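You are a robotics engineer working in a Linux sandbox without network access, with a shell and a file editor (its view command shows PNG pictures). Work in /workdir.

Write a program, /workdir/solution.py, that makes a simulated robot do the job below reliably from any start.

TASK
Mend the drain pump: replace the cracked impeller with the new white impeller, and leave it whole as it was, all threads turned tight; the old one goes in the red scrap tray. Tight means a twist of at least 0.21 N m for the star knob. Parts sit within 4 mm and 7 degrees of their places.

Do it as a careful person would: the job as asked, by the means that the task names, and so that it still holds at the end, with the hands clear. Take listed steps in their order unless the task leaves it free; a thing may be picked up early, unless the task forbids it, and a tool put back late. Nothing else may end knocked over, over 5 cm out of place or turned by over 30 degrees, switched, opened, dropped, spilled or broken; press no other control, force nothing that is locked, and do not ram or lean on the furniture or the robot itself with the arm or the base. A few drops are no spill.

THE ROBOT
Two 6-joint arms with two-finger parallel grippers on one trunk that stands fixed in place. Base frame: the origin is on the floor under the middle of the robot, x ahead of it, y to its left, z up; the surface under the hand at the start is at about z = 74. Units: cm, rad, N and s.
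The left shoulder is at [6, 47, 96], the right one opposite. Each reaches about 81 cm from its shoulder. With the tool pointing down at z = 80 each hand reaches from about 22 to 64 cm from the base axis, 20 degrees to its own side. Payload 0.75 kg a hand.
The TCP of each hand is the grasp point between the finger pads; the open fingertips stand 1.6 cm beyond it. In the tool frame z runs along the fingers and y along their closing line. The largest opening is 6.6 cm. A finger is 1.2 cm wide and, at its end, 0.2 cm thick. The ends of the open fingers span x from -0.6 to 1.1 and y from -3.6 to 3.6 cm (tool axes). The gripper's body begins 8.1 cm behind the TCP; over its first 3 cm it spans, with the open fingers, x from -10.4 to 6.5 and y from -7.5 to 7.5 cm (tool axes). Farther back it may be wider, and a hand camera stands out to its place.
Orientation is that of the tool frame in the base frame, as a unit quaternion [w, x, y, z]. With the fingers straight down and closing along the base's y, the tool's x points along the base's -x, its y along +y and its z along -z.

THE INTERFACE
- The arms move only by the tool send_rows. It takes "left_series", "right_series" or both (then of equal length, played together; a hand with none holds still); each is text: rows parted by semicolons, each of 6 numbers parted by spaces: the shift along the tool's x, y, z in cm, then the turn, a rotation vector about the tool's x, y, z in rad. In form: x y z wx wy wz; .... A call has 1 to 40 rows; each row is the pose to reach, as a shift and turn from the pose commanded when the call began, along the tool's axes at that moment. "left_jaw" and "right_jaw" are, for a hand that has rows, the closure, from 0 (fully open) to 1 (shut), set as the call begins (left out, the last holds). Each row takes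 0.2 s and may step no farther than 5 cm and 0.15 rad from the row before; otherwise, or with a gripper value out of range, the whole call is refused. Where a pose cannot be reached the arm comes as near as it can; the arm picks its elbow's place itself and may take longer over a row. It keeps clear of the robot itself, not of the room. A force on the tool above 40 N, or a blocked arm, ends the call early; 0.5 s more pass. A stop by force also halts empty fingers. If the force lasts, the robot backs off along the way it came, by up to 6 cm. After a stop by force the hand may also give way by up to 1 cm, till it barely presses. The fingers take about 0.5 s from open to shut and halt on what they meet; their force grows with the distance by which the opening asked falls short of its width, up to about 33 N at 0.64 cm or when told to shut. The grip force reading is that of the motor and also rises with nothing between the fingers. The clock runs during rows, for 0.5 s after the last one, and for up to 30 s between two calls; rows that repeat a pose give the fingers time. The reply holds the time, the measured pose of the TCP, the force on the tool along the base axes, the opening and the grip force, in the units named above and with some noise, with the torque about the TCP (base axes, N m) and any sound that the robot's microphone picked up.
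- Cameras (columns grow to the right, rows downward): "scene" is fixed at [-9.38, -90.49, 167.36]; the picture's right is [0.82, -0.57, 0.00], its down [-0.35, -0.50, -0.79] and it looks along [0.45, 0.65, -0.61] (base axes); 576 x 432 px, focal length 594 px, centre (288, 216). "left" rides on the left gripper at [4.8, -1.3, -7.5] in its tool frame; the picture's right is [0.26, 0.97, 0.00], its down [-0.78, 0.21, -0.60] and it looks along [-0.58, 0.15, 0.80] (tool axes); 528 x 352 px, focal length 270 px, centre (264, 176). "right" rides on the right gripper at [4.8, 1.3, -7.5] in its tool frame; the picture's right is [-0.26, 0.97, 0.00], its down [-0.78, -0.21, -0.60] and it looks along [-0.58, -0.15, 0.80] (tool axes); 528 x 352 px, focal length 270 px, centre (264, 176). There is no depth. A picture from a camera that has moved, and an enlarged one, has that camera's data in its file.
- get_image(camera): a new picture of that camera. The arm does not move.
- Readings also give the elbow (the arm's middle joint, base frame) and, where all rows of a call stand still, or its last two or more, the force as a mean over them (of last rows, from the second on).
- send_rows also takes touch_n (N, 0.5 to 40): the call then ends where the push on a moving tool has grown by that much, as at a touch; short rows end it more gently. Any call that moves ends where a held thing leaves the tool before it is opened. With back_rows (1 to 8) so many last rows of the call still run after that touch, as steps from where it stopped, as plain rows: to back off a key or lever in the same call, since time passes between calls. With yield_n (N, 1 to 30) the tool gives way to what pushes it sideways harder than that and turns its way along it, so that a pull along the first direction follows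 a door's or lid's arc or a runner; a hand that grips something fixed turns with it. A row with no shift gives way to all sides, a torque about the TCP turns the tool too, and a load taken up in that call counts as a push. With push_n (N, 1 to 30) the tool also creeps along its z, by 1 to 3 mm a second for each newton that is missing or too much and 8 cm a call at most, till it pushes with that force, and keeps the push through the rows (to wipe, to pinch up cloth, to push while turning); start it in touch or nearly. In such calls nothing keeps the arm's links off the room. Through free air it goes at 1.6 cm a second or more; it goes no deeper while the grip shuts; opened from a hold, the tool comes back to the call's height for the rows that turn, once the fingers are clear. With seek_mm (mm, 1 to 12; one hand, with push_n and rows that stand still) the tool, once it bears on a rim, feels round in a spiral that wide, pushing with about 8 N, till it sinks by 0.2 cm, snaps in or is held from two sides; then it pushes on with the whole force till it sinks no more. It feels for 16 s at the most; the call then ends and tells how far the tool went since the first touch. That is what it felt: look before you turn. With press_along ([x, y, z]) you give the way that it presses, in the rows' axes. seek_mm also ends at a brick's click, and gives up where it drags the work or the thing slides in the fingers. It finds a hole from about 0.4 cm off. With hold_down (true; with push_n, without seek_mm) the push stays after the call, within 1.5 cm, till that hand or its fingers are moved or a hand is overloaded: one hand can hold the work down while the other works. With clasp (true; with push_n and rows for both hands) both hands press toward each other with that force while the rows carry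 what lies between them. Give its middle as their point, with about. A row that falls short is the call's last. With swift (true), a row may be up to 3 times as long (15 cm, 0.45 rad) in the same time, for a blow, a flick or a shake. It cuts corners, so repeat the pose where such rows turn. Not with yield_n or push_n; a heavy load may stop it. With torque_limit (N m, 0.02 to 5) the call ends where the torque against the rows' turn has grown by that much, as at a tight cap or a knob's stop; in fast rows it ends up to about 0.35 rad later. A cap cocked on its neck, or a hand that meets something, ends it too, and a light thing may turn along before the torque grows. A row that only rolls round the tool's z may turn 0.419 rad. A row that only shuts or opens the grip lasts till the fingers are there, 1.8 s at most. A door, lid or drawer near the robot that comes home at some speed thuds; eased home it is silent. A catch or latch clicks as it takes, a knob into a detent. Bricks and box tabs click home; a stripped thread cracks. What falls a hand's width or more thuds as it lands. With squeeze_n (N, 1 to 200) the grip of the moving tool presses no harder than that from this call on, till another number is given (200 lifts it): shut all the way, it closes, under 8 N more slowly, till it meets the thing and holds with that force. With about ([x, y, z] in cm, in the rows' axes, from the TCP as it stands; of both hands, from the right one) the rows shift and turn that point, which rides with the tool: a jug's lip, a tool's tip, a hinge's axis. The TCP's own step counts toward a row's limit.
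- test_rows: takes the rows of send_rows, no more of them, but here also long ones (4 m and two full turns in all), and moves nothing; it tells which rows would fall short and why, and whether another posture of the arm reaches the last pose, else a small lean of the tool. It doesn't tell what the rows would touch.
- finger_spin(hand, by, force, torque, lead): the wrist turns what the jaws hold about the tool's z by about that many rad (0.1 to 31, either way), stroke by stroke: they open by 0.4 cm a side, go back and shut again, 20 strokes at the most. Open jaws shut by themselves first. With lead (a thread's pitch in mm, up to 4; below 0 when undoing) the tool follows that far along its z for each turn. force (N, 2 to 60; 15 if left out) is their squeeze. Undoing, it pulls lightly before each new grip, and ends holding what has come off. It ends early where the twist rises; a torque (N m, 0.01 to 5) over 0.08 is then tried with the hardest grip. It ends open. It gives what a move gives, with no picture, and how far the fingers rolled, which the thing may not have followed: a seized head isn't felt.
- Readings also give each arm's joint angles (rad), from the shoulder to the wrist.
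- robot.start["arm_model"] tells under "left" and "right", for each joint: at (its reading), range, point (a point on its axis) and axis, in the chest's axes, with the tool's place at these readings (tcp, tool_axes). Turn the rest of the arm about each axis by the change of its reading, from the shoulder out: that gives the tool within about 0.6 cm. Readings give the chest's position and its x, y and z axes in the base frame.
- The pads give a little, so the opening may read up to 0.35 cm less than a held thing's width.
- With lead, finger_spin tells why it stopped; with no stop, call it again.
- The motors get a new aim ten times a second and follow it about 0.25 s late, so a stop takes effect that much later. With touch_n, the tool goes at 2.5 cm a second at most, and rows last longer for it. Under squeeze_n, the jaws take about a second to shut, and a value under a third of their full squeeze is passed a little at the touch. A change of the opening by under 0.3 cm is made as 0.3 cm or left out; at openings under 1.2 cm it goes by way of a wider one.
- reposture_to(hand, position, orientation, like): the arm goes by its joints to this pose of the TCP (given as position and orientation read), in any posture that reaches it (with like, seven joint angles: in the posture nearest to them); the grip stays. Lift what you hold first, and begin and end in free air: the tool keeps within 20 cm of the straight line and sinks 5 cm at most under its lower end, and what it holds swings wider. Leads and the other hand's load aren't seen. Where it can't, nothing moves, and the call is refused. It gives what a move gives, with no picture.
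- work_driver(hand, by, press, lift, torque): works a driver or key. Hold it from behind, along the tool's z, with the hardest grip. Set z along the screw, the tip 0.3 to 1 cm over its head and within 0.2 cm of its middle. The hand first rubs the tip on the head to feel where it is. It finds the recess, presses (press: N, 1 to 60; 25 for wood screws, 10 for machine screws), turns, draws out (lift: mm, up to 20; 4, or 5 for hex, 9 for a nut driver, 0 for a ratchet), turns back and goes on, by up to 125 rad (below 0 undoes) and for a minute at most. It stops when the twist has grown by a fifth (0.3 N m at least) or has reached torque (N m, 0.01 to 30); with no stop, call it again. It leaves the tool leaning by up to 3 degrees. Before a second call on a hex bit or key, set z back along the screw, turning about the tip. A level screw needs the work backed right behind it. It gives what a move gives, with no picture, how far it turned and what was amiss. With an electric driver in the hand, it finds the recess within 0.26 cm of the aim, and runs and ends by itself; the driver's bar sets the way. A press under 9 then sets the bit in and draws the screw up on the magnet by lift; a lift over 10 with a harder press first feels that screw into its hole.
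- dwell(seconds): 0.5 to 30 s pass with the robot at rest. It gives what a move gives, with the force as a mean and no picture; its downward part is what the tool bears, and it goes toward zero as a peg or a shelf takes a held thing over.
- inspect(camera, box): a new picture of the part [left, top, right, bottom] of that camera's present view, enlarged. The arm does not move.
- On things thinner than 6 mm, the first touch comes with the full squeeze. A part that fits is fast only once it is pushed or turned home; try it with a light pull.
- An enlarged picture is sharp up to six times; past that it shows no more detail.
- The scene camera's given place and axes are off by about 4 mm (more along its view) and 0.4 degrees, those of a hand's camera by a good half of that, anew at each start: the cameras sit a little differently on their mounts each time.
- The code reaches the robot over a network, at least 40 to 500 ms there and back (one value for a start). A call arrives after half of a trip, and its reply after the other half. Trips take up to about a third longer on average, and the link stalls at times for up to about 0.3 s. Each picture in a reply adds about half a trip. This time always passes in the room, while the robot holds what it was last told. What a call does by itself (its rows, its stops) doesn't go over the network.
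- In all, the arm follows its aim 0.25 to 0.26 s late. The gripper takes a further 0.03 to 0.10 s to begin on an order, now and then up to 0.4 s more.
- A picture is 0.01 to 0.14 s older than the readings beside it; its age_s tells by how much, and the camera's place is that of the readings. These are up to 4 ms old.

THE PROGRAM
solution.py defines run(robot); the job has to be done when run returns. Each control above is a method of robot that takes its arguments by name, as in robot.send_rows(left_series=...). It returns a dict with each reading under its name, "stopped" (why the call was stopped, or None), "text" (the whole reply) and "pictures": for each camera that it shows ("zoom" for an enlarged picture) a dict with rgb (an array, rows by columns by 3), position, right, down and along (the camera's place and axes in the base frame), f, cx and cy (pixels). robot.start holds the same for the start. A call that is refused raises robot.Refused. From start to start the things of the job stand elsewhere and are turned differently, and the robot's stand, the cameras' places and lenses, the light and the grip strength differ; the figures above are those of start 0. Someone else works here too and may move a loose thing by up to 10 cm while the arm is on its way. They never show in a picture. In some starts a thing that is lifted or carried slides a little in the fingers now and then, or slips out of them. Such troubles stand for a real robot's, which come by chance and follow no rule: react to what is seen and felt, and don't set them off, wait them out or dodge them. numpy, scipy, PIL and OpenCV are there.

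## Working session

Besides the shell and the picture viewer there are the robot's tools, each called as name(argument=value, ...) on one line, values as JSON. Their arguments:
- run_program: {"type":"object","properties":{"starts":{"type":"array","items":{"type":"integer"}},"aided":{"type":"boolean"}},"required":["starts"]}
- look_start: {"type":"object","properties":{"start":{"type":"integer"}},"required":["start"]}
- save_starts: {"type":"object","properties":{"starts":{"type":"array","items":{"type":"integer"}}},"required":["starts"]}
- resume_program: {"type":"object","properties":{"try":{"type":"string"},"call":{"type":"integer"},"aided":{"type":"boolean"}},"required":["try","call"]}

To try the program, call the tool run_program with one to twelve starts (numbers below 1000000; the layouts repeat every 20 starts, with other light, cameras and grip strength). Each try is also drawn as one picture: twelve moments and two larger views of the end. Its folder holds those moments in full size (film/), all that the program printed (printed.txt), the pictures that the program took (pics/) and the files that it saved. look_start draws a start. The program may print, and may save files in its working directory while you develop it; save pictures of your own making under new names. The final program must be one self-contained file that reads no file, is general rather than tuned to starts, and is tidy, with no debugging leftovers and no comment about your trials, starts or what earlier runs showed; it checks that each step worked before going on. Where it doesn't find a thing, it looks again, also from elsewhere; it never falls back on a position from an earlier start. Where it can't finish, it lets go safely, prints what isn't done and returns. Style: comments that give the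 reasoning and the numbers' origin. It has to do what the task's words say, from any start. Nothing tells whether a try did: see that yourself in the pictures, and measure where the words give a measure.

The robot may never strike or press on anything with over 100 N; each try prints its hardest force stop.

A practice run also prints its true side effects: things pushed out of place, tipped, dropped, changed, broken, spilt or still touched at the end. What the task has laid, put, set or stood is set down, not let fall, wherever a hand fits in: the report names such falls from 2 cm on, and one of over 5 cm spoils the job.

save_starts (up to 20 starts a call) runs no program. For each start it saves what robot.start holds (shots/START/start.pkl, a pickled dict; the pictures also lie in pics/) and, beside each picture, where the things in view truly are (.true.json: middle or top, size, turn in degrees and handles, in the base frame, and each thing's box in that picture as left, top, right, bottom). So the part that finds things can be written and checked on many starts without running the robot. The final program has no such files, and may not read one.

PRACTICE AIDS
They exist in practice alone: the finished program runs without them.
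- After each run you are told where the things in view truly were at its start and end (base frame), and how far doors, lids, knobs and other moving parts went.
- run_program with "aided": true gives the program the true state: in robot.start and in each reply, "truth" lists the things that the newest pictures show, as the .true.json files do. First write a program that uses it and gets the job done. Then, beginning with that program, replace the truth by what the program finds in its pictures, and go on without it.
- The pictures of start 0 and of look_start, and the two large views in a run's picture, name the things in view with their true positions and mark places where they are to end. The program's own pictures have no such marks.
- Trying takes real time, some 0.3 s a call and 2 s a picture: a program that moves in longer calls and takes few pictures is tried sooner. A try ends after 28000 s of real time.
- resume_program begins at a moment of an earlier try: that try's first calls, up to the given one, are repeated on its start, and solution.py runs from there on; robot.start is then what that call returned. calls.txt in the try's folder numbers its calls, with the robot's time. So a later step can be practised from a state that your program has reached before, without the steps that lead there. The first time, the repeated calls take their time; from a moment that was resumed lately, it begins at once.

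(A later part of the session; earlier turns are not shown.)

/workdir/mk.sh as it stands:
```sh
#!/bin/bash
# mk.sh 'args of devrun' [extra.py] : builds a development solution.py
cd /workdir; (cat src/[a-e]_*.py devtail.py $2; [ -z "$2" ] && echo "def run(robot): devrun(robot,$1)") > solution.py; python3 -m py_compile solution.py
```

```bash
cd /workdir && grep -v "settled\|every row" runs/047_start17/log.txt | cut -c1-210 | head -64
```

```text
   #415 spot housing [ 28.74 -43.26  74.  ] [(0.86, 343), (0.85, 343), (0.85, 344), (0.85, 343), (0.78, 331), (0.78, 331)] [ 28.71 -43.18  74.26] y-1.4 t0.7
   #417 spot housing [ 27.85 -43.16  73.81] [(0.82, 447), (0.75, 432), (0.66, 420), (0.65, 429), (0.6, 428), (0.6, 430)] [ 28.62 -43.23  74.19] y-1.3 t0.3
   #417 r obs housing True 0.83/448 [ 28.62 -43.23  74.18] y-1.3 t0.3
      truth housing [27.3, -43.4, 77.3] y-91.0 t0
topple grip [-0.48  0.29 -0.83]
   #422 r obs housing True 0.68/544 [ 28.57 -43.24  74.14] y-1.3 t0.2
   #424 r obs housing True 0.73/595 [ 28.57 -43.25  74.15] y-1.3 t0.2
   #427 r shut t 954.5 [ 29.45 -43.87  79.94] gap 2.69 F [-1.2 -0.4 -0.5] M [0.0, 0.01, 0.0] q6 0.316
   #428 hold housing 0.78/505 [ 2.42 -0.   -5.39] y29.7 t34.5
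dropping at [ 38.66 -51.76  80.64] y-34.7 t102.4
CKPT 9_0 436
=== STEP 9 fitting the housing attempt 1 cpu 6
   #442 r obs pump True 0.91/822 [ 34.61 -15.37  74.01] y-2.2 t0.0
--- recovered ['white impeller', 'lint guard']
      truth motor [34.6, -15.5, 77.5] y-92.0 t0 | guard [34.6, -15.6, 80.7] y-92.0 t0 | impeller [34.6, -15.5, 80.6] y179.0 t0 | knob [24.4, -2.7, 76.5] y23.0 t0 | impeller [53.6, 15.9, 75.4] y-33.0 t0 | scrap 
   #444 spot housing [ 38.66 -51.76  74.01] [(0.77, 204), (0.59, 205), (0.57, 201), (0.53, 215), (0.38, 282), (0.38, 272)] [ 42.4  -50.63  79.53] y-21.7 t127.4
   #446 spot housing [ 41.2  -48.88  73.98] [(0.74, 280), (0.57, 296), (0.58, 282), (0.53, 284), (0.46, 320), (0.37, 276)] [ 42.34 -50.68  79.37] y-20.9 t127.2
   #446 r obs housing True 0.74/280 [ 42.34 -50.68  79.37] y-20.9 t127.2
      truth housing [40.9, -49.1, 76.4] y160.0 t127
   #451 r obs housing True 0.91/170 [ 42.35 -50.68  79.34] y-21.0 t127.3
   #455 r obs housing True 0.93/230 [ 42.35 -50.69  79.32] y-21.0 t127.5
   #458 r shut t 1074.9 [ 40.79 -45.6   76.38] gap 2.59 F [ 0.6 -0.4 -1.2] M [-0.04, 0.01, 0.04] q6 -0.661
   #459 hold housing 0.87/232 [-6.06 -0.02 -0.61] y-128.4 t92.8
   !!#461 test_rows {} right hand would fall short: row 21 (row 21: the arm would meet the robot's body; short by 1.1 cm and 0.0 rad; no clear posture reaches the last pose from here; it does with the tool turn
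   !!#462 test_rows {} right hand would fall short: row 21 (row 21: the arm would meet the robot's body; short by 1.2 cm and 0.0 rad; no clear posture reaches the last pose from here; it does with the tool turn
   #468 hold housing 0.89/232 [-6.06 -0.03 -0.62] y-128.3 t92.7
   #469 r push [-0. -0. -2.] goal [ 29.24 -42.56  82.77] t 1091.8 [ 29.28 -42.5   82.93] gap 2.59 F [-1.9  0.  10.6] M [0.05, -0.34, -0.06] q6 -2.761
   #475 spot housing [ 29.35 -45.5   74.  ] [(0.84, 324), (0.79, 314), (0.59, 312), (0.28, 283), (0.27, 311), (0.24, 336)] [ 30.58 -46.72  74.25] y-43.7 t0.9
   #477 spot housing [ 29.94 -46.15  73.8 ] [(0.83, 437), (0.76, 421), (0.66, 420), (0.66, 421), (0.62, 420), (0.6, 420)] [ 30.57 -46.75  74.16] y-43.8 t0.6
   #477 r obs housing True 0.83/437 [ 30.57 -46.75  74.16] y-43.8 t0.6
      truth housing [29.7, -45.9, 77.3] y-133.0 t0
   #480 r obs housing True 0.71/573 [ 30.61 -46.79  74.18] y-43.9 t0.5
   #484 r obs housing True 0.72/653 [ 30.66 -46.83  74.21] y-43.9 t0.5
   #486 r shut t 1135.0 [ 30.6  -46.83  80.24] gap 2.71 F [ 0.1 -0.7  0.1] M [-0.06, -0.15, -0.02] q6 -2.328
   #487 hold housing 0.80/602 [-0.03 -0.01 -6.04] y179.8 t0.3
   #490 hold housing 0.71/600 [-0.04  0.   -6.02] y179.7 t0.3
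   #490 r obs pump True 0.86/211 [ 34.61 -15.37  74.  ] y-2.2 t0.1
      over seat [ 0.07 -0.16  4.1 ] y-0.5 t0.7
   #493 hold housing 0.68/600 [-0.04  0.   -6.02] y179.7 t0.3
   #493 r obs pump True 0.92/206 [ 34.61 -15.37  74.  ] y-2.2 t0.1
      over seat [-0.03 -0.03  3.68] y0.2 t0.2
   #498 hold housing 0.65/600 [-0.04  0.   -6.02] y179.7 t0.3
   #498 r obs pump True 0.89/221 [ 34.61 -15.37  74.  ] y-2.2 t0.1
      over seat [-0.07 -0.05  2.17] y-0.0 t0.2
   #503 hold housing 0.59/600 [-0.05  0.   -6.01] y179.7 t0.3
   #503 r obs pump True 0.87/218 [ 34.61 -15.37  74.  ] y-2.2 t0.1
      over seat [ 0.06 -0.03  2.18] y0.1 t0.1
   #504 r push [-0. -0. -3.] goal [ 34.58 -15.36  86.31] t 1168.6 [ 34.49 -15.5   85.94] gap 2.71 F [ 0.1  0.2 -2.2] M [0.15, -0.11, -0.02] q6 -2.224
   #505 hold housing 0.61/608 [-0.05 -0.   -6.01] y179.7 t0.3
   #505 r obs pump True 0.83/268 [ 34.61 -15.37  74.  ] y-2.2 t0.1
      over seat [-0.08 -0.11  0.67] y-0.3 t0.2
   #506 r push [-0. -0. -3.] goal [ 34.59 -15.36  85.32] t 1173.0 [ 34.54 -15.49  85.39] gap 2.71 F [-1.3 -0.7  1.1] M [-0.09, 0.09, 0.0] q6 -2.231
   #507 hold housing 0.68/600 [-0.04 -0.02 -6.02] y179.8 t0.4
   #507 r obs pump True 0.76/284 [ 34.61 -15.37  74.  ] y-2.2 t0.1
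      over seat [-0.04 -0.1   0.08] y0.3 t0.1
   #511 r obs pump True 0.74/831 [ 34.61 -15.37  74.01] y-2.2 t0.1
      mounted housing True 0.70/622 [-0.02 -0.07  0.07] y0.2 t0.2
      truth motor [34.6, -15.5, 77.5] y-92.0 t0 | guard [34.6, -15.6, 80.7] y-92.0 t0 | housing [33.1, -15.5, 82.6] y-91.0 t0 | impeller [34.6, -15.5, 80.6] y179.0 t0 | knob [24.4, -2.7, 76.5] y23.0 t0 | knob [
CKPT 10 511
>>>> done up to 10 cpu 44
```

```bash
cd /workdir && rm -rf src_v3 && cp -r src src_v3 && echo "after(Table,'find',lambda J,r,H,p: tr(p.name.split()[-1]))" >> devtail.py && sed -i '$d' xdrop.py && tail -2 xdrop.py | cut -c1-120; grep -n "after(Table,'find'" xdrop.py; ./mk.sh None
```

```text
    job.travel(H,leaning(np.r_[place,74+height],h1,l1)@standing([0,0,0],roll)); log('dropping at',ps(H.held())); job.las
    H.move(shifted(H.tool(),12*UP))
25:after(Table,'find',lambda J,r,H,p: tr(p.name.split()[-1]))
```

run_program(starts=[5,10,14,17,3,8,21,22,24,26,27,29], aided=true)

```text
start 5: the program ran to its end; ended at 1821 s after 719 calls; force stops 0; side effects: none; picture: runs/048_start5/film.png
truly, at the start (base frame, cm): pump motor middle [49.0, -19.0, 77.5], turned -90.0 degrees; pump housing middle [47.6, -19.0, 82.6], turned -90.0 degrees; white impeller middle [39.6, -45.7, 75.0], turned -74.0 degrees; star knob middle [49.0, -13.3, 82.5], turned -90.0 degrees; star knob middle [49.0, -24.7, 82.5], turned -90.0 degrees; scrap top [53.0, 6.0, 74.4], turned -90.0 degrees; red scrap tray middle [53.0, 6.0, 75.2], turned -90.0 degrees; spares board middle [56.0, -48.0, 75.1], turned -82.0 degrees
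truly, at the end (base frame, cm): pump motor middle [48.9, -19.3, 77.5], turned -90.0 degrees; pump housing middle [47.4, -19.3, 82.6], turned -90.0 degrees; star knob middle [48.9, -25.0, 82.5], turned 36.0 degrees; cracked impeller middle [53.5, 5.4, 75.4], turned -40.0 degrees; scrap top [53.0, 5.9, 74.4], turned -90.0 degrees; spares board middle [56.0, -48.0, 75.1], turned -82.0 degrees
#585 The first knob is tight at 0.44 N m.
#697 The second knob is tight at 0.49 N m.
#719 done up to 13 cpu 50

start 10: the program ran to its end; ended at 1598 s after 685 calls; force stops 0; side effects: none; picture: runs/048_start10/film.png
truly, at the start (base frame, cm): pump motor middle [49.0, -9.0, 77.5], turned -90.0 degrees; pump housing middle [47.6, -9.0, 82.6], turned -90.0 degrees; white impeller middle [53.0, -30.5, 75.8], turned -90.0 degrees; star knob middle [49.0, -3.3, 82.5], turned -90.0 degrees; star knob middle [49.0, -14.7, 82.5], turned -90.0 degrees; scrap top [50.4, 20.2, 74.4], turned -92.0 degrees; red scrap tray middle [50.4, 20.2, 75.2], turned -92.0 degrees; spares board middle [53.0, -34.0, 75.1], turned -90.0 degrees
truly, at the end (base frame, cm): pump motor middle [48.7, -8.8, 77.5], turned -90.0 degrees; pump housing middle [47.3, -8.8, 82.6], turned -90.0 degrees; star knob middle [48.6, -3.1, 82.5], turned 83.0 degrees; star knob middle [48.7, -14.5, 82.5], turned 97.0 degrees; cracked impeller middle [49.7, 21.2, 75.4], turned -28.0 degrees; scrap top [50.8, 19.9, 74.4], turned -92.0 degrees; spares board middle [53.0, -34.0, 75.1], turned -90.0 degrees; red scrap tray middle [50.8, 19.9, 75.2], turned -92.0 degrees
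#544 The first knob is tight at 0.44 N m.
#664 The second knob is tight at 0.40 N m.
#685 done up to 13 cpu 47

start 14: the program ran to its end; ended at 1523 s after 665 calls; force stops 0; side effects: none; picture: runs/048_start14/film.png
truly, at the start (base frame, cm): pump motor middle [49.0, -9.0, 77.5], turned -90.0 degrees; pump housing middle [47.6, -9.0, 82.6], turned -90.0 degrees; white impeller middle [53.0, -30.5, 75.8], turned -90.0 degrees; star knob middle [49.0, -3.3, 82.5], turned -90.0 degrees; star knob middle [49.0, -14.7, 82.5], turned -90.0 degrees; scrap top [51.4, 20.8, 74.4], turned -78.0 degrees; red scrap tray middle [51.4, 20.8, 75.2], turned -78.0 degrees; spares board middle [53.0, -34.0, 75.1], turned -90.0 degrees
truly, at the end (base frame, cm): pump motor middle [48.8, -8.8, 77.5], turned -90.0 degrees; pump housing middle [47.3, -8.9, 82.6], turned -90.0 degrees; star knob middle [48.7, -3.1, 82.5], turned -162.0 degrees; cracked impeller middle [51.8, 20.9, 75.4], turned -30.0 degrees; scrap top [51.6, 20.7, 74.4], turned -78.0 degrees; spares board middle [53.0, -34.0, 75.1], turned -90.0 degrees; red scrap tray middle [51.6, 20.7, 75.2], turned -78.0 degrees
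#527 The first knob is tight at 0.43 N m.
#647 The second knob is tight at 0.40 N m.
#665 done up to 13 cpu 46

start 17: the program ran to its end; ended at 933 s after 404 calls; force stops 0; side effects: none; picture: runs/048_start17/film.png
truly, at the start (base frame, cm): pump motor middle [49.0, -9.0, 77.5], turned -90.0 degrees; pump housing middle [47.6, -9.0, 82.6], turned -90.0 degrees; white impeller middle [50.7, -41.6, 75.8], turned 116.0 degrees; star knob middle [49.0, -3.3, 82.5], turned -90.0 degrees; star knob middle [49.0, -14.7, 82.5], turned -90.0 degrees; scrap top [53.0, 16.0, 74.4], turned -90.0 degrees; red scrap tray middle [53.0, 16.0, 75.2], turned -90.0 degrees
truly, at the end (base frame, cm): pump motor middle [34.7, -15.2, 77.5], turned -91.0 degrees; lint guard middle [34.9, -31.0, 75.4], turned -90.0 degrees; pump housing middle [27.4, -41.1, 77.3], turned -90.0 degrees; white impeller middle [38.7, -38.9, 75.0], turned 23.0 degrees; star knob middle [31.1, -55.2, 76.5], turned 22.0 degrees; star knob middle [39.1, -51.1, 76.5], turned 26.0 degrees; cracked impeller middle [52.6, 16.0, 75.4], turned -33.0 degrees; scrap top [53.1, 16.0, 74.4], turned -90.0 degrees; spares board middle [51.0, -39.1, 75.1], turned -85.0 degrees; red scrap tray middle [53.1, 16.0, 75.2], turned -90.0 degrees
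#354 Setback in fitting the white impeller : the white impeller isn't where it was
#375 Setback in fitting the white impeller : the white impeller doesn't show in the fingers
#384 Setback in fitting the white impeller : the white impeller doesn't show in the fingers
#389 Setback in fitting the white impeller : the white impeller doesn't show in the fingers
#394 Setback in fitting the white impeller : the white impeller doesn't show in the fingers
#394 GIVING UP

start 3: the program ran to its end; ended at 1099 s after 489 calls; force stops 0; side effects: none; picture: runs/048_start3/film.png
truly, at the start (base frame, cm): pump motor middle [49.0, -9.0, 77.5], turned -90.0 degrees; lint guard middle [49.0, -9.0, 80.7], turned -90.0 degrees; pump housing middle [47.6, -9.0, 82.6], turned -90.0 degrees; white impeller middle [50.7, -35.8, 75.8], turned -169.0 degrees; star knob middle [49.0, -3.3, 82.5], turned -90.0 degrees; star knob middle [49.0, -14.7, 82.5], turned -90.0 degrees; scrap top [53.0, 16.0, 74.4], turned -90.0 degrees; spares board middle [53.0, -34.0, 75.1], turned -90.0 degrees; red scrap tray middle [53.0, 16.0, 75.2], turned -90.0 degrees; drain pump leaflet middle [77.5, -15.3, 87.3], turned -84.0 degrees
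truly, at the end (base frame, cm): pump motor middle [34.1, -15.2, 77.5], turned -91.0 degrees; lint guard middle [34.1, -15.2, 80.7], turned -179.0 degrees; white impeller middle [34.1, -15.2, 80.6], turned -91.0 degrees; star knob middle [30.3, -56.8, 76.5], turned 24.0 degrees; star knob middle [38.4, -51.1, 76.5], turned 24.0 degrees; cracked impeller middle [54.8, 15.8, 75.4], turned -33.0 degrees; scrap top [53.1, 15.9, 74.4], turned -90.0 degrees; spares board middle [53.0, -34.0, 75.1], turned -90.0 degrees; red scrap tray middle [53.1, 15.9, 75.2], turned -90.0 degrees
#423 Setback in fitting the housing : the housing isn't where it was
#444 Setback in fitting the housing : the fingers don't get round the housing
#468 Setback in fitting the housing : the housing doesn't show in the fingers
#474 Setback in fitting the housing : the housing doesn't show in the fingers
#479 Setback in fitting the housing : the housing doesn't show in the fingers
#479 GIVING UP

start 8: the program ran to its end; ended at 1621 s after 709 calls; force stops 0; side effects: none; picture: runs/048_start8/film.png
truly, at the start (base frame, cm): pump motor middle [49.0, -19.0, 77.5], turned -90.0 degrees; pump housing middle [47.6, -19.0, 82.6], turned -90.0 degrees; white impeller middle [50.7, -48.3, 75.8], turned -166.0 degrees; star knob middle [49.0, -13.3, 82.5], turned -90.0 degrees; star knob middle [49.0, -24.7, 82.5], turned -90.0 degrees; scrap top [53.0, 6.0, 74.4], turned -90.0 degrees; red scrap tray middle [53.0, 6.0, 75.2], turned -90.0 degrees; spares board middle [52.1, -46.7, 75.1], turned -95.0 degrees
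truly, at the end (base frame, cm): pump motor middle [49.3, -19.4, 77.5], turned -90.0 degrees; pump housing middle [47.9, -19.4, 82.6], turned -90.0 degrees; star knob middle [49.3, -13.7, 82.5], turned -140.0 degrees; star knob middle [49.4, -25.1, 82.5], turned 161.0 degrees; cracked impeller middle [56.8, 4.9, 75.4], turned -41.0 degrees; scrap top [53.7, 5.7, 74.4], turned -91.0 degrees; spares board middle [52.1, -46.7, 75.1], turned -95.0 degrees
#569 The first knob is tight at 0.37 N m.
#689 The second knob is tight at 0.36 N m.
#709 done up to 13 cpu 48

start 21: the program ran to its end; ended at 1818 s after 710 calls; force stops 0; side effects: none; picture: runs/048_start21/film.png
truly, at the start (base frame, cm): pump motor middle [49.0, -9.0, 77.5], turned -90.0 degrees; pump housing middle [47.6, -9.0, 82.6], turned -90.0 degrees; white impeller middle [54.8, -41.1, 75.8], turned 92.0 degrees; star knob middle [49.0, -3.3, 82.5], turned -90.0 degrees; star knob middle [49.0, -14.7, 82.5], turned -90.0 degrees; scrap top [53.0, 16.0, 74.4], turned -90.0 degrees; red scrap tray middle [53.0, 16.0, 75.2], turned -90.0 degrees
truly, at the end (base frame, cm): pump motor middle [48.7, -8.5, 77.5], turned -89.0 degrees; pump housing middle [47.3, -8.5, 82.6], turned -89.0 degrees; star knob middle [48.6, -2.8, 82.5], turned 99.0 degrees; star knob middle [48.8, -14.2, 82.5], turned 158.0 degrees; cracked impeller middle [54.0, 16.3, 75.4], turned -33.0 degrees; scrap top [53.0, 16.0, 74.4], turned -90.0 degrees; spares board middle [52.3, -37.2, 75.1], turned -85.0 degrees; red scrap tray middle [53.0, 16.0, 75.2], turned -90.0 degrees
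#348 Setback in fitting the white impeller : the fingers stand 0.0 cm apart at the white impeller
#572 The first knob is tight at 0.40 N m.
#687 The second knob is tight at 0.39 N m.
#710 done up to 13 cpu 51

start 22: the program ran to its end; ended at 1808 s after 761 calls; force stops 0; side effects: none; picture: runs/048_start22/film.png
truly, at the start (base frame, cm): pump motor middle [49.0, -9.0, 77.5], turned -90.0 degrees; lint guard middle [49.0, -9.0, 80.7], turned -90.0 degrees; pump housing middle [47.6, -9.0, 82.6], turned -90.0 degrees; white impeller middle [53.0, -30.5, 75.8], turned -90.0 degrees; star knob middle [49.0, -3.3, 82.5], turned -90.0 degrees; star knob middle [49.0, -14.7, 82.5], turned -90.0 degrees; cracked impeller middle [49.0, -9.0, 80.6], turned -90.0 degrees; scrap top [53.0, 16.0, 74.4], turned -90.0 degrees; spares board middle [53.0, -34.0, 75.1], turned -90.0 degrees; red scrap tray middle [53.0, 16.0, 75.2], turned -90.0 degrees
truly, at the end (base frame, cm): pump motor middle [48.9, -8.9, 77.5], turned -90.0 degrees; lint guard middle [48.9, -8.9, 80.7], turned -89.0 degrees; pump housing middle [47.5, -8.9, 82.6], turned -89.0 degrees; star knob middle [48.8, -3.2, 82.5], turned 101.0 degrees; star knob middle [48.9, -14.6, 82.5], turned 100.0 degrees; cracked impeller middle [54.4, 18.2, 75.4], turned -29.0 degrees; scrap top [53.2, 15.9, 74.4], turned -90.0 degrees; spares board middle [53.0, -34.0, 75.1], turned -90.0 degrees; red scrap tray middle [53.2, 15.9, 75.2], turned -90.0 degrees
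#490 Setback in screwing on the first knob : the first knob doesn't go down onto its seat
#616 The first knob is tight at 0.38 N m.
#739 The second knob is tight at 0.37 N m.
#761 done up to 13 cpu 50

start 24: the program ran to its end; ended at 1573 s after 681 calls; force stops 0; side effects: none; picture: runs/048_start24/film.png
truly, at the start (base frame, cm): pump motor middle [49.0, -9.0, 77.5], turned -90.0 degrees; pump housing middle [47.6, -9.0, 82.6], turned -90.0 degrees; white impeller middle [46.5, -37.2, 75.8], turned 45.0 degrees; star knob middle [49.0, -3.3, 82.5], turned -90.0 degrees; star knob middle [49.0, -14.7, 82.5], turned -90.0 degrees; scrap top [53.0, 16.0, 74.4], turned -90.0 degrees; spares board middle [52.8, -34.0, 75.1], turned -89.0 degrees; red scrap tray middle [53.0, 16.0, 75.2], turned -90.0 degrees
truly, at the end (base frame, cm): pump motor middle [48.9, -9.1, 77.5], turned -90.0 degrees; pump housing middle [47.5, -9.1, 82.6], turned -90.0 degrees; star knob middle [48.9, -3.4, 82.5], turned -140.0 degrees; star knob middle [48.9, -14.8, 82.5], turned 159.0 degrees; cracked impeller middle [55.1, 15.6, 75.4], turned -32.0 degrees; scrap top [53.1, 16.0, 74.4], turned -90.0 degrees; spares board middle [52.8, -34.0, 75.1], turned -89.0 degrees; red scrap tray middle [53.1, 16.0, 75.2], turned -90.0 degrees
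#543 The first knob is tight at 0.37 N m.
#659 The second knob is tight at 0.35 N m.
#681 done up to 13 cpu 48

start 26: the program ran to its end; ended at 1662 s after 734 calls; force stops 0; side effects: none; picture: runs/048_start26/film.png
truly, at the start (base frame, cm): pump motor middle [49.0, -9.0, 77.5], turned -90.0 degrees; pump housing middle [47.6, -9.0, 82.6], turned -90.0 degrees; white impeller middle [46.1, -36.7, 75.7], turned -78.0 degrees; star knob middle [49.0, -3.3, 82.5], turned -90.0 degrees; star knob middle [49.0, -14.7, 82.5], turned -90.0 degrees; scrap top [53.0, 16.0, 74.4], turned -90.0 degrees; red scrap tray middle [53.0, 16.0, 75.2], turned -90.0 degrees; spares board middle [53.0, -34.0, 75.1], turned -90.0 degrees
truly, at the end (base frame, cm): pump motor middle [48.6, -8.9, 77.5], turned -90.0 degrees; pump housing middle [47.2, -8.9, 82.6], turned -90.0 degrees; star knob middle [48.6, -3.2, 82.5], turned 95.0 degrees; star knob middle [48.5, -14.6, 82.5], turned 40.0 degrees; cracked impeller middle [52.9, 14.5, 75.4], turned -34.0 degrees; scrap top [53.0, 16.0, 74.4], turned -90.0 degrees; spares board middle [53.0, -34.0, 75.1], turned -90.0 degrees; red scrap tray middle [53.0, 16.0, 75.2], turned -90.0 degrees
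#343 Setback in fitting the white impeller : the white impeller isn't where it was
#433 Setback in fitting the housing : the housing slipped out of the fingers
#586 The first knob is tight at 0.36 N m.
#711 The second knob is tight at 0.44 N m.
#734 done up to 13 cpu 62

start 27: the program ran to its end; ended at 1855 s after 714 calls; force stops 0; side effects: none; picture: runs/048_start27/film.png
truly, at the start (base frame, cm): pump motor middle [49.0, -9.0, 77.5], turned -90.0 degrees; pump housing middle [47.6, -9.0, 82.6], turned -90.0 degrees; white impeller middle [53.0, -30.9, 75.8], turned -91.0 degrees; star knob middle [49.0, -3.3, 82.5], turned -90.0 degrees; star knob middle [49.0, -14.7, 82.5], turned -90.0 degrees; scrap top [53.0, 16.0, 74.4], turned -90.0 degrees; red scrap tray middle [53.0, 16.0, 75.2], turned -90.0 degrees; spares board middle [52.9, -34.4, 75.1], turned -91.0 degrees
truly, at the end (base frame, cm): pump motor middle [49.3, -8.7, 77.5], turned -90.0 degrees; pump housing middle [47.9, -8.8, 82.6], turned -89.0 degrees; star knob middle [49.2, -3.0, 82.5], turned 99.0 degrees; cracked impeller middle [55.0, 16.5, 75.4], turned -32.0 degrees; scrap top [53.2, 15.9, 74.4], turned -90.0 degrees; spares board middle [52.9, -34.4, 75.1], turned -91.0 degrees; red scrap tray middle [53.2, 15.9, 75.2], turned -90.0 degrees
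#566 The first knob is tight at 0.45 N m.
#692 The second knob is tight at 0.40 N m.
#714 done up to 13 cpu 50

start 29: the program ran to its end; ended at 1621 s after 686 calls; force stops 0; side effects: none; picture: runs/048_start29/film.png
truly, at the start (base frame, cm): pump motor middle [49.0, -9.0, 77.5], turned -90.0 degrees; pump housing middle [47.6, -9.0, 82.6], turned -90.0 degrees; white impeller middle [54.4, -40.5, 75.8], turned 70.0 degrees; star knob middle [49.0, -3.3, 82.5], turned -90.0 degrees; star knob middle [49.0, -14.7, 82.5], turned -90.0 degrees; scrap top [53.0, 16.0, 74.4], turned -90.0 degrees; red scrap tray middle [53.0, 16.0, 75.2], turned -90.0 degrees
truly, at the end (base frame, cm): pump motor middle [48.8, -8.9, 77.5], turned -90.0 degrees; pump housing middle [47.4, -8.9, 82.6], turned -90.0 degrees; star knob middle [48.8, -3.2, 82.5], turned 101.0 degrees; star knob middle [48.8, -14.6, 82.5], turned 40.0 degrees; cracked impeller middle [52.6, 15.4, 75.4], turned -33.0 degrees; scrap top [53.1, 15.9, 74.4], turned -90.0 degrees; spares board middle [51.4, -37.8, 75.1], turned -99.0 degrees; red scrap tray middle [53.1, 15.9, 75.2], turned -90.0 degrees
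#545 The first knob is tight at 0.38 N m.
#664 The second knob is tight at 0.36 N m.
#686 done up to 13 cpu 55
```

```bash
cd /workdir && wc -l src/*.py && cat runs/048_start17/log.txt | tail -80
```

```text
  187 src/a_geom.py
  207 src/b_view.py
  136 src/c_parts.py
  338 src/d_hand.py
  824 src/e_job.py
 1692 total
   #297 r obs pump True 0.77/572 [ 34.63 -15.25  74.  ] y-1.8 t0.0
   #299 settled [ 0.81 -0.15 -0.51] mm
   #300 r obs pump True 0.74/708 [ 34.65 -15.24  74.  ] y-1.6 t0.0
   #302 settled [-0.2  -0.58  0.12] mm
   #303 r push [-0. -0. -5.] goal [ 34.58 -17.53  80.95] t 735.3 [ 34.79 -17.57  81.  ] gap 6.0 F [-1.6 -0.4  5.3] M [0.04, 0.13, -0.03] q6 -2.590
   #304 r push [ -0.  -0. -26.] goal [ 34.58 -17.53  80.95] t 740.3 [ 34.54 -17.58  81.  ] gap 6.0 F [-0.7  0.2 24.6] M [0.29, 0.14, 0.08] q6 -2.594
   #307 settled [-0.57  1.08 -0.93] mm
   #308 l obs pump True 0.85/611 [ 34.66 -15.21  74.  ] y-1.2 t0.0
      mounted cracked impeller True 0.87/275 [0.03 0.01 0.03] y0.7 t0.6
   #311 settled [-0.41 -0.51  1.25] mm
   #312 l obs pump True 0.80/695 [ 34.67 -15.23  74.  ] y-1.2 t0.0
      mounted cracked impeller True 0.80/330 [0.02 0.01 0.03] y-0.0 t0.4
   #315 settled [ 0.36 -0.44 -4.27] mm
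   #316 l shut t 760.3 [ 34.57 -14.84  81.52] gap 3.72 F [ 4.3 -4.7  0. ] M [0.03, 0.31, -0.24] q6 -1.110
   #317 hold cracked impeller 0.67/347 [-0.9   0.04 -1.73] y89.5 t43.3
   #318 l push [0. 0. 6.] goal [ 34.57 -14.84  81.52] t 764.1 [ 34.58 -14.83  81.51] gap 3.72 F [ 4.2 -5.4 -6.5] M [-0.01, 0.22, -0.37] q6 -1.108
   #319 l push [0. 0. 9.] goal [ 34.57 -14.84  81.52] t 766.7 [ 34.56 -14.83  81.44] gap 3.72 F [  0.5   0.6 -11.1] M [-0.09, 0.12, -0.16] q6 -1.107
   #320 l push [ 0.  0. 12.] goal [ 34.57 -14.84  81.52] t 769.9 [ 34.57 -14.83  81.43] gap 3.72 F [ -1.1   0.8 -13.3] M [-0.08, 0.28, -0.13] q6 -1.107
   !!#321 send_rows {} heard: pop
   #321 l push [ 0.  0. 15.] goal [ 34.57 -14.84  81.52] t 773.0 [ 34.74 -14.91  82.32] gap 3.72 F [-3.3 10.2 -5.2] M [0.18, 0.07, 0.04] q6 -1.110
   #327 hold cracked impeller 0.72/348 [-0.94  0.01 -1.67] y89.9 t43.8
   #330 hold cracked impeller 0.71/351 [-1.01  0.02 -1.58] y90.4 t45.3
   #331 l push [-0. -0. -1.] goal [52.56 15.86 76.64] t 795.8 [52.64 15.94 76.78] gap 3.72 F [ 0.5 -0.6  0.2] M [0.05, 0.06, 0.04] q6 -0.051
   #338 spot cracked impeller [52.71 15.91 74.  ] [(0.9, 129), (0.89, 130), (0.89, 128), (0.89, 128), (0.89, 128), (0.87, 130)] [52.77 15.69 74.36] y55.9 t0.1
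   #340 spot cracked impeller [52.77 15.69 73.96] [(0.88, 176), (0.87, 177), (0.68, 173), (0.63, 178), (0.31, 179), (0.26, 189)] [52.64 15.65 74.48] y56.3 t0.4
   #340 l obs cracked impeller True 0.88/176 [52.63 15.65 74.5 ] y56.1 t0.4
      truth impeller [50.7, -41.6, 75.8] y116.0 t0 | impeller [52.6, 16.0, 75.4] y-33.0 t0
   #342 tray [53.5 15.5 74. ]
      truth motor [34.7, -15.2, 77.5] y-91.0 t0 | housing [27.4, -41.1, 77.3] y-90.0 t0 | impeller [50.7, -41.6, 75.8] y116.0 t0 | knob [31.1, -55.2, 76.5] y22.0 t0 | knob [39.1, -51.1, 76.5] y26.0 t0 | impeller [52.6, 16.0, 75.4] y-33.0 t0
CKPT 7 342
=== STEP 7 fitting the white impeller attempt 0 cpu 29
   #345 spot white impeller [ 50. -38.  74.] [(0.78, 127), (0.77, 127), (0.66, 128), (0.44, 127), (0.26, 143), (0.23, 152)] [ 50.62 -41.55  74.64] y24.6 t1.6
   #347 spot white impeller [ 50.6  -41.55  74.19] [(0.81, 170), (0.81, 169), (0.66, 170), (0.63, 175), (0.19, 197), (0.18, 198)] [ 50.51 -41.48  74.99] y25.1 t1.0
   #347 r obs white impeller True 0.81/170 [ 50.49 -41.48  75.05] y25.2 t0.9
      truth impeller [50.7, -41.6, 75.8] y116.0 t0 | impeller [52.6, 16.0, 75.4] y-33.0 t0
   #350 r obs white impeller True 0.82/247 [ 50.52 -41.47  75.05] y25.1 t0.9
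   #353 settled [1.14 0.43 0.2 ] mm
   #354 r obs white impeller False 0.02/320 [ 50.52 -41.47  75.05] y25.1 t0.9
   FAIL see the white impeller isn't where it was share 0.02 320
>>>> Setback in fitting the white impeller : the white impeller isn't where it was
     at fit_impeller:1537 > fetch:1197 > reach:1146 > see:950
CKPT 7_1 354
      truth motor [34.7, -15.2, 77.5] y-91.0 t0 | housing [27.4, -41.1, 77.3] y-90.0 t0 | impeller [51.0, -35.7, 75.8] y118.0 t0 | knob [31.1, -55.2, 76.5] y22.0 t0 | knob [39.1, -51.1, 76.5] y26.0 t0 | impeller [52.6, 16.0, 75.4] y-33.0 t0 | scrap None y-90.0 tNone | board [51.0, -39.1, 75.1] y-85.0 t0 | tray [53.1, 16.0, 75.2] y-90.0 t0 | leaflet [78.2, -11.0, 87.3] y-99.0 t0
=== STEP 7 fitting the white impeller attempt 1 cpu 30
   #361 r obs pump True 0.88/552 [ 34.64 -15.24  74.  ] y-1.5 t0.0
--- recovered []
   #363 spot white impeller [ 50.52 -41.47  74.  ] [(0.82, 133), (0.81, 134), (0.81, 132), (0.82, 130), (0.32, 62), (0.2, 148)] [ 51.1  -35.62  74.65] y27.7 t1.8
   #365 spot white impeller [ 51.09 -35.64  74.19] [(0.82, 175), (0.82, 173), (0.66, 174), (0.31, 173), (0.28, 170), (0.17, 186)] [ 50.87 -35.82  74.93] y27.6 t0.6
   #365 r obs white impeller True 0.81/173 [ 50.86 -35.82  74.96] y27.5 t0.6
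      truth impeller [51.0, -35.7, 75.8] y118.0 t0 | impeller [52.6, 16.0, 75.4] y-33.0 t0
   #368 r obs white impeller True 0.75/258 [ 50.83 -35.82  75.02] y27.7 t0.7
   #369 settled [ 0.23  0.02 -0.63] mm
   #370 r obs white impeller True 0.74/320 [ 50.87 -35.81  75.01] y27.8 t0.7
   #373 settled [3.71 1.05 1.16] mm
   #374 r shut t 884.5 [ 51.24 -35.73  77.17] gap 3.67 F [1.5 0.2 0.8] M [0.01, -0.04, -0.04] q6 -1.763
   FAIL see_hold the white impeller doesn't show in the fingers share 0.39 355
>>>> Setback in fitting the white impeller : the white impeller doesn't show in the fingers
     at fit_impeller:1537 > fetch:1198 > take:1156 > see_hold:983
CKPT 7_2 375
      truth motor [34.7, -15.2, 77.5] y-91.0 t0 | housing [27.4, -41.1, 77.3] y-90.0 t0 | impeller [51.3, -35.5, 75.8] y118.0 t0 | knob [31.1, -55.2, 76.5] y22.0 t0 | knob [39.1, -51.1, 76.5] y26.0 t0 | impeller [52.6, 16.0, 75.4] y-33.0 t0 | scrap None y-90.0 tNone | board [51.0, -39.1, 75.1] y-85.0 t0 | leaflet [78.2, -11.0, 87.3] y-99.0 t0 | tray [53.1, 16.0, 75.2] y-90.0 t0
=== STEP 7 fitting the white impeller attempt 2 cpu 31
   #381 bare white impeller [ 38.14 -38.73  74.  ]
   FAIL see_hold the white impeller doesn't show in the fingers share 0.36 313
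>>>> Setback in fitting the white impeller : the white impeller doesn't show in the fingers
     at recover:1645 > set_down:1235 > see_hold:983
CKPT 7_3 384
      truth motor [34.7, -15.2, 77.5] y-91.0 t0 | guard [34.9, -31.0, 75.4] y-90.0 t0 | housing [27.4, -41.1, 77.3] y-90.0 t0 | impeller [38.6, -39.0, 76.6] y23.0 t1 | knob [31.1, -55.2, 76.5] y22.0 t0 | knob [39.1, -51.1, 76.5] y26.0 t0 | impeller [52.6, 16.0, 75.4] y-33.0 t0 | scrap None y-90.0 tNone | board [51.0, -39.1, 75.1] y-85.0 t0 | tray [53.1, 16.0, 75.2] y-90.0 t0
=== STEP 7 fitting the white impeller attempt 3 cpu 32
   FAIL see_hold the white impeller doesn't show in the fingers share 0.42 328
>>>> Setback in fitting the white impeller : the white impeller doesn't show in the fingers
     at recover:1645 > set_down:1235 > see_hold:983
CKPT 7_4 389
      truth motor [34.7, -15.2, 77.5] y-91.0 t0 | guard [34.9, -31.0, 75.4] y-90.0 t0 | housing [27.4, -41.1, 77.3] y-90.0 t0 | impeller [38.5, -39.0, 76.3] y23.0 t1 | knob [31.1, -55.2, 76.5] y22.0 t0 | knob [39.1, -51.1, 76.5] y26.0 t0 | impeller [52.6, 16.0, 75.4] y-33.0 t0 | scrap None y-90.0 tNone | board [51.0, -39.1, 75.1] y-85.0 t0 | tray [53.1, 16.0, 75.2] y-90.0 t0
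=== STEP 7 fitting the white impeller attempt 4 cpu 32
   FAIL see_hold the white impeller doesn't show in the fingers share 0.35 323
>>>> Setback in fitting the white impeller : the white impeller doesn't show in the fingers
     at recover:1645 > set_down:1235 > see_hold:983
CKPT 7_5 394
      truth motor [34.7, -15.2, 77.5] y-91.0 t0 | guard [34.9, -31.0, 75.4] y-90.0 t0 | housing [27.4, -41.1, 77.3] y-90.0 t0 | impeller [38.5, -38.9, 76.3] y23.0 t1 | knob [31.1, -55.2, 76.5] y22.0 t0 | knob [39.1, -51.1, 76.5] y26.0 t0 | impeller [52.6, 16.0, 75.4] y-33.0 t0 | scrap None y-90.0 tNone | board [51.0, -39.1, 75.1] y-85.0 t0 | tray [53.1, 16.0, 75.2] y-90.0 t0
>>>> GIVING UP
```

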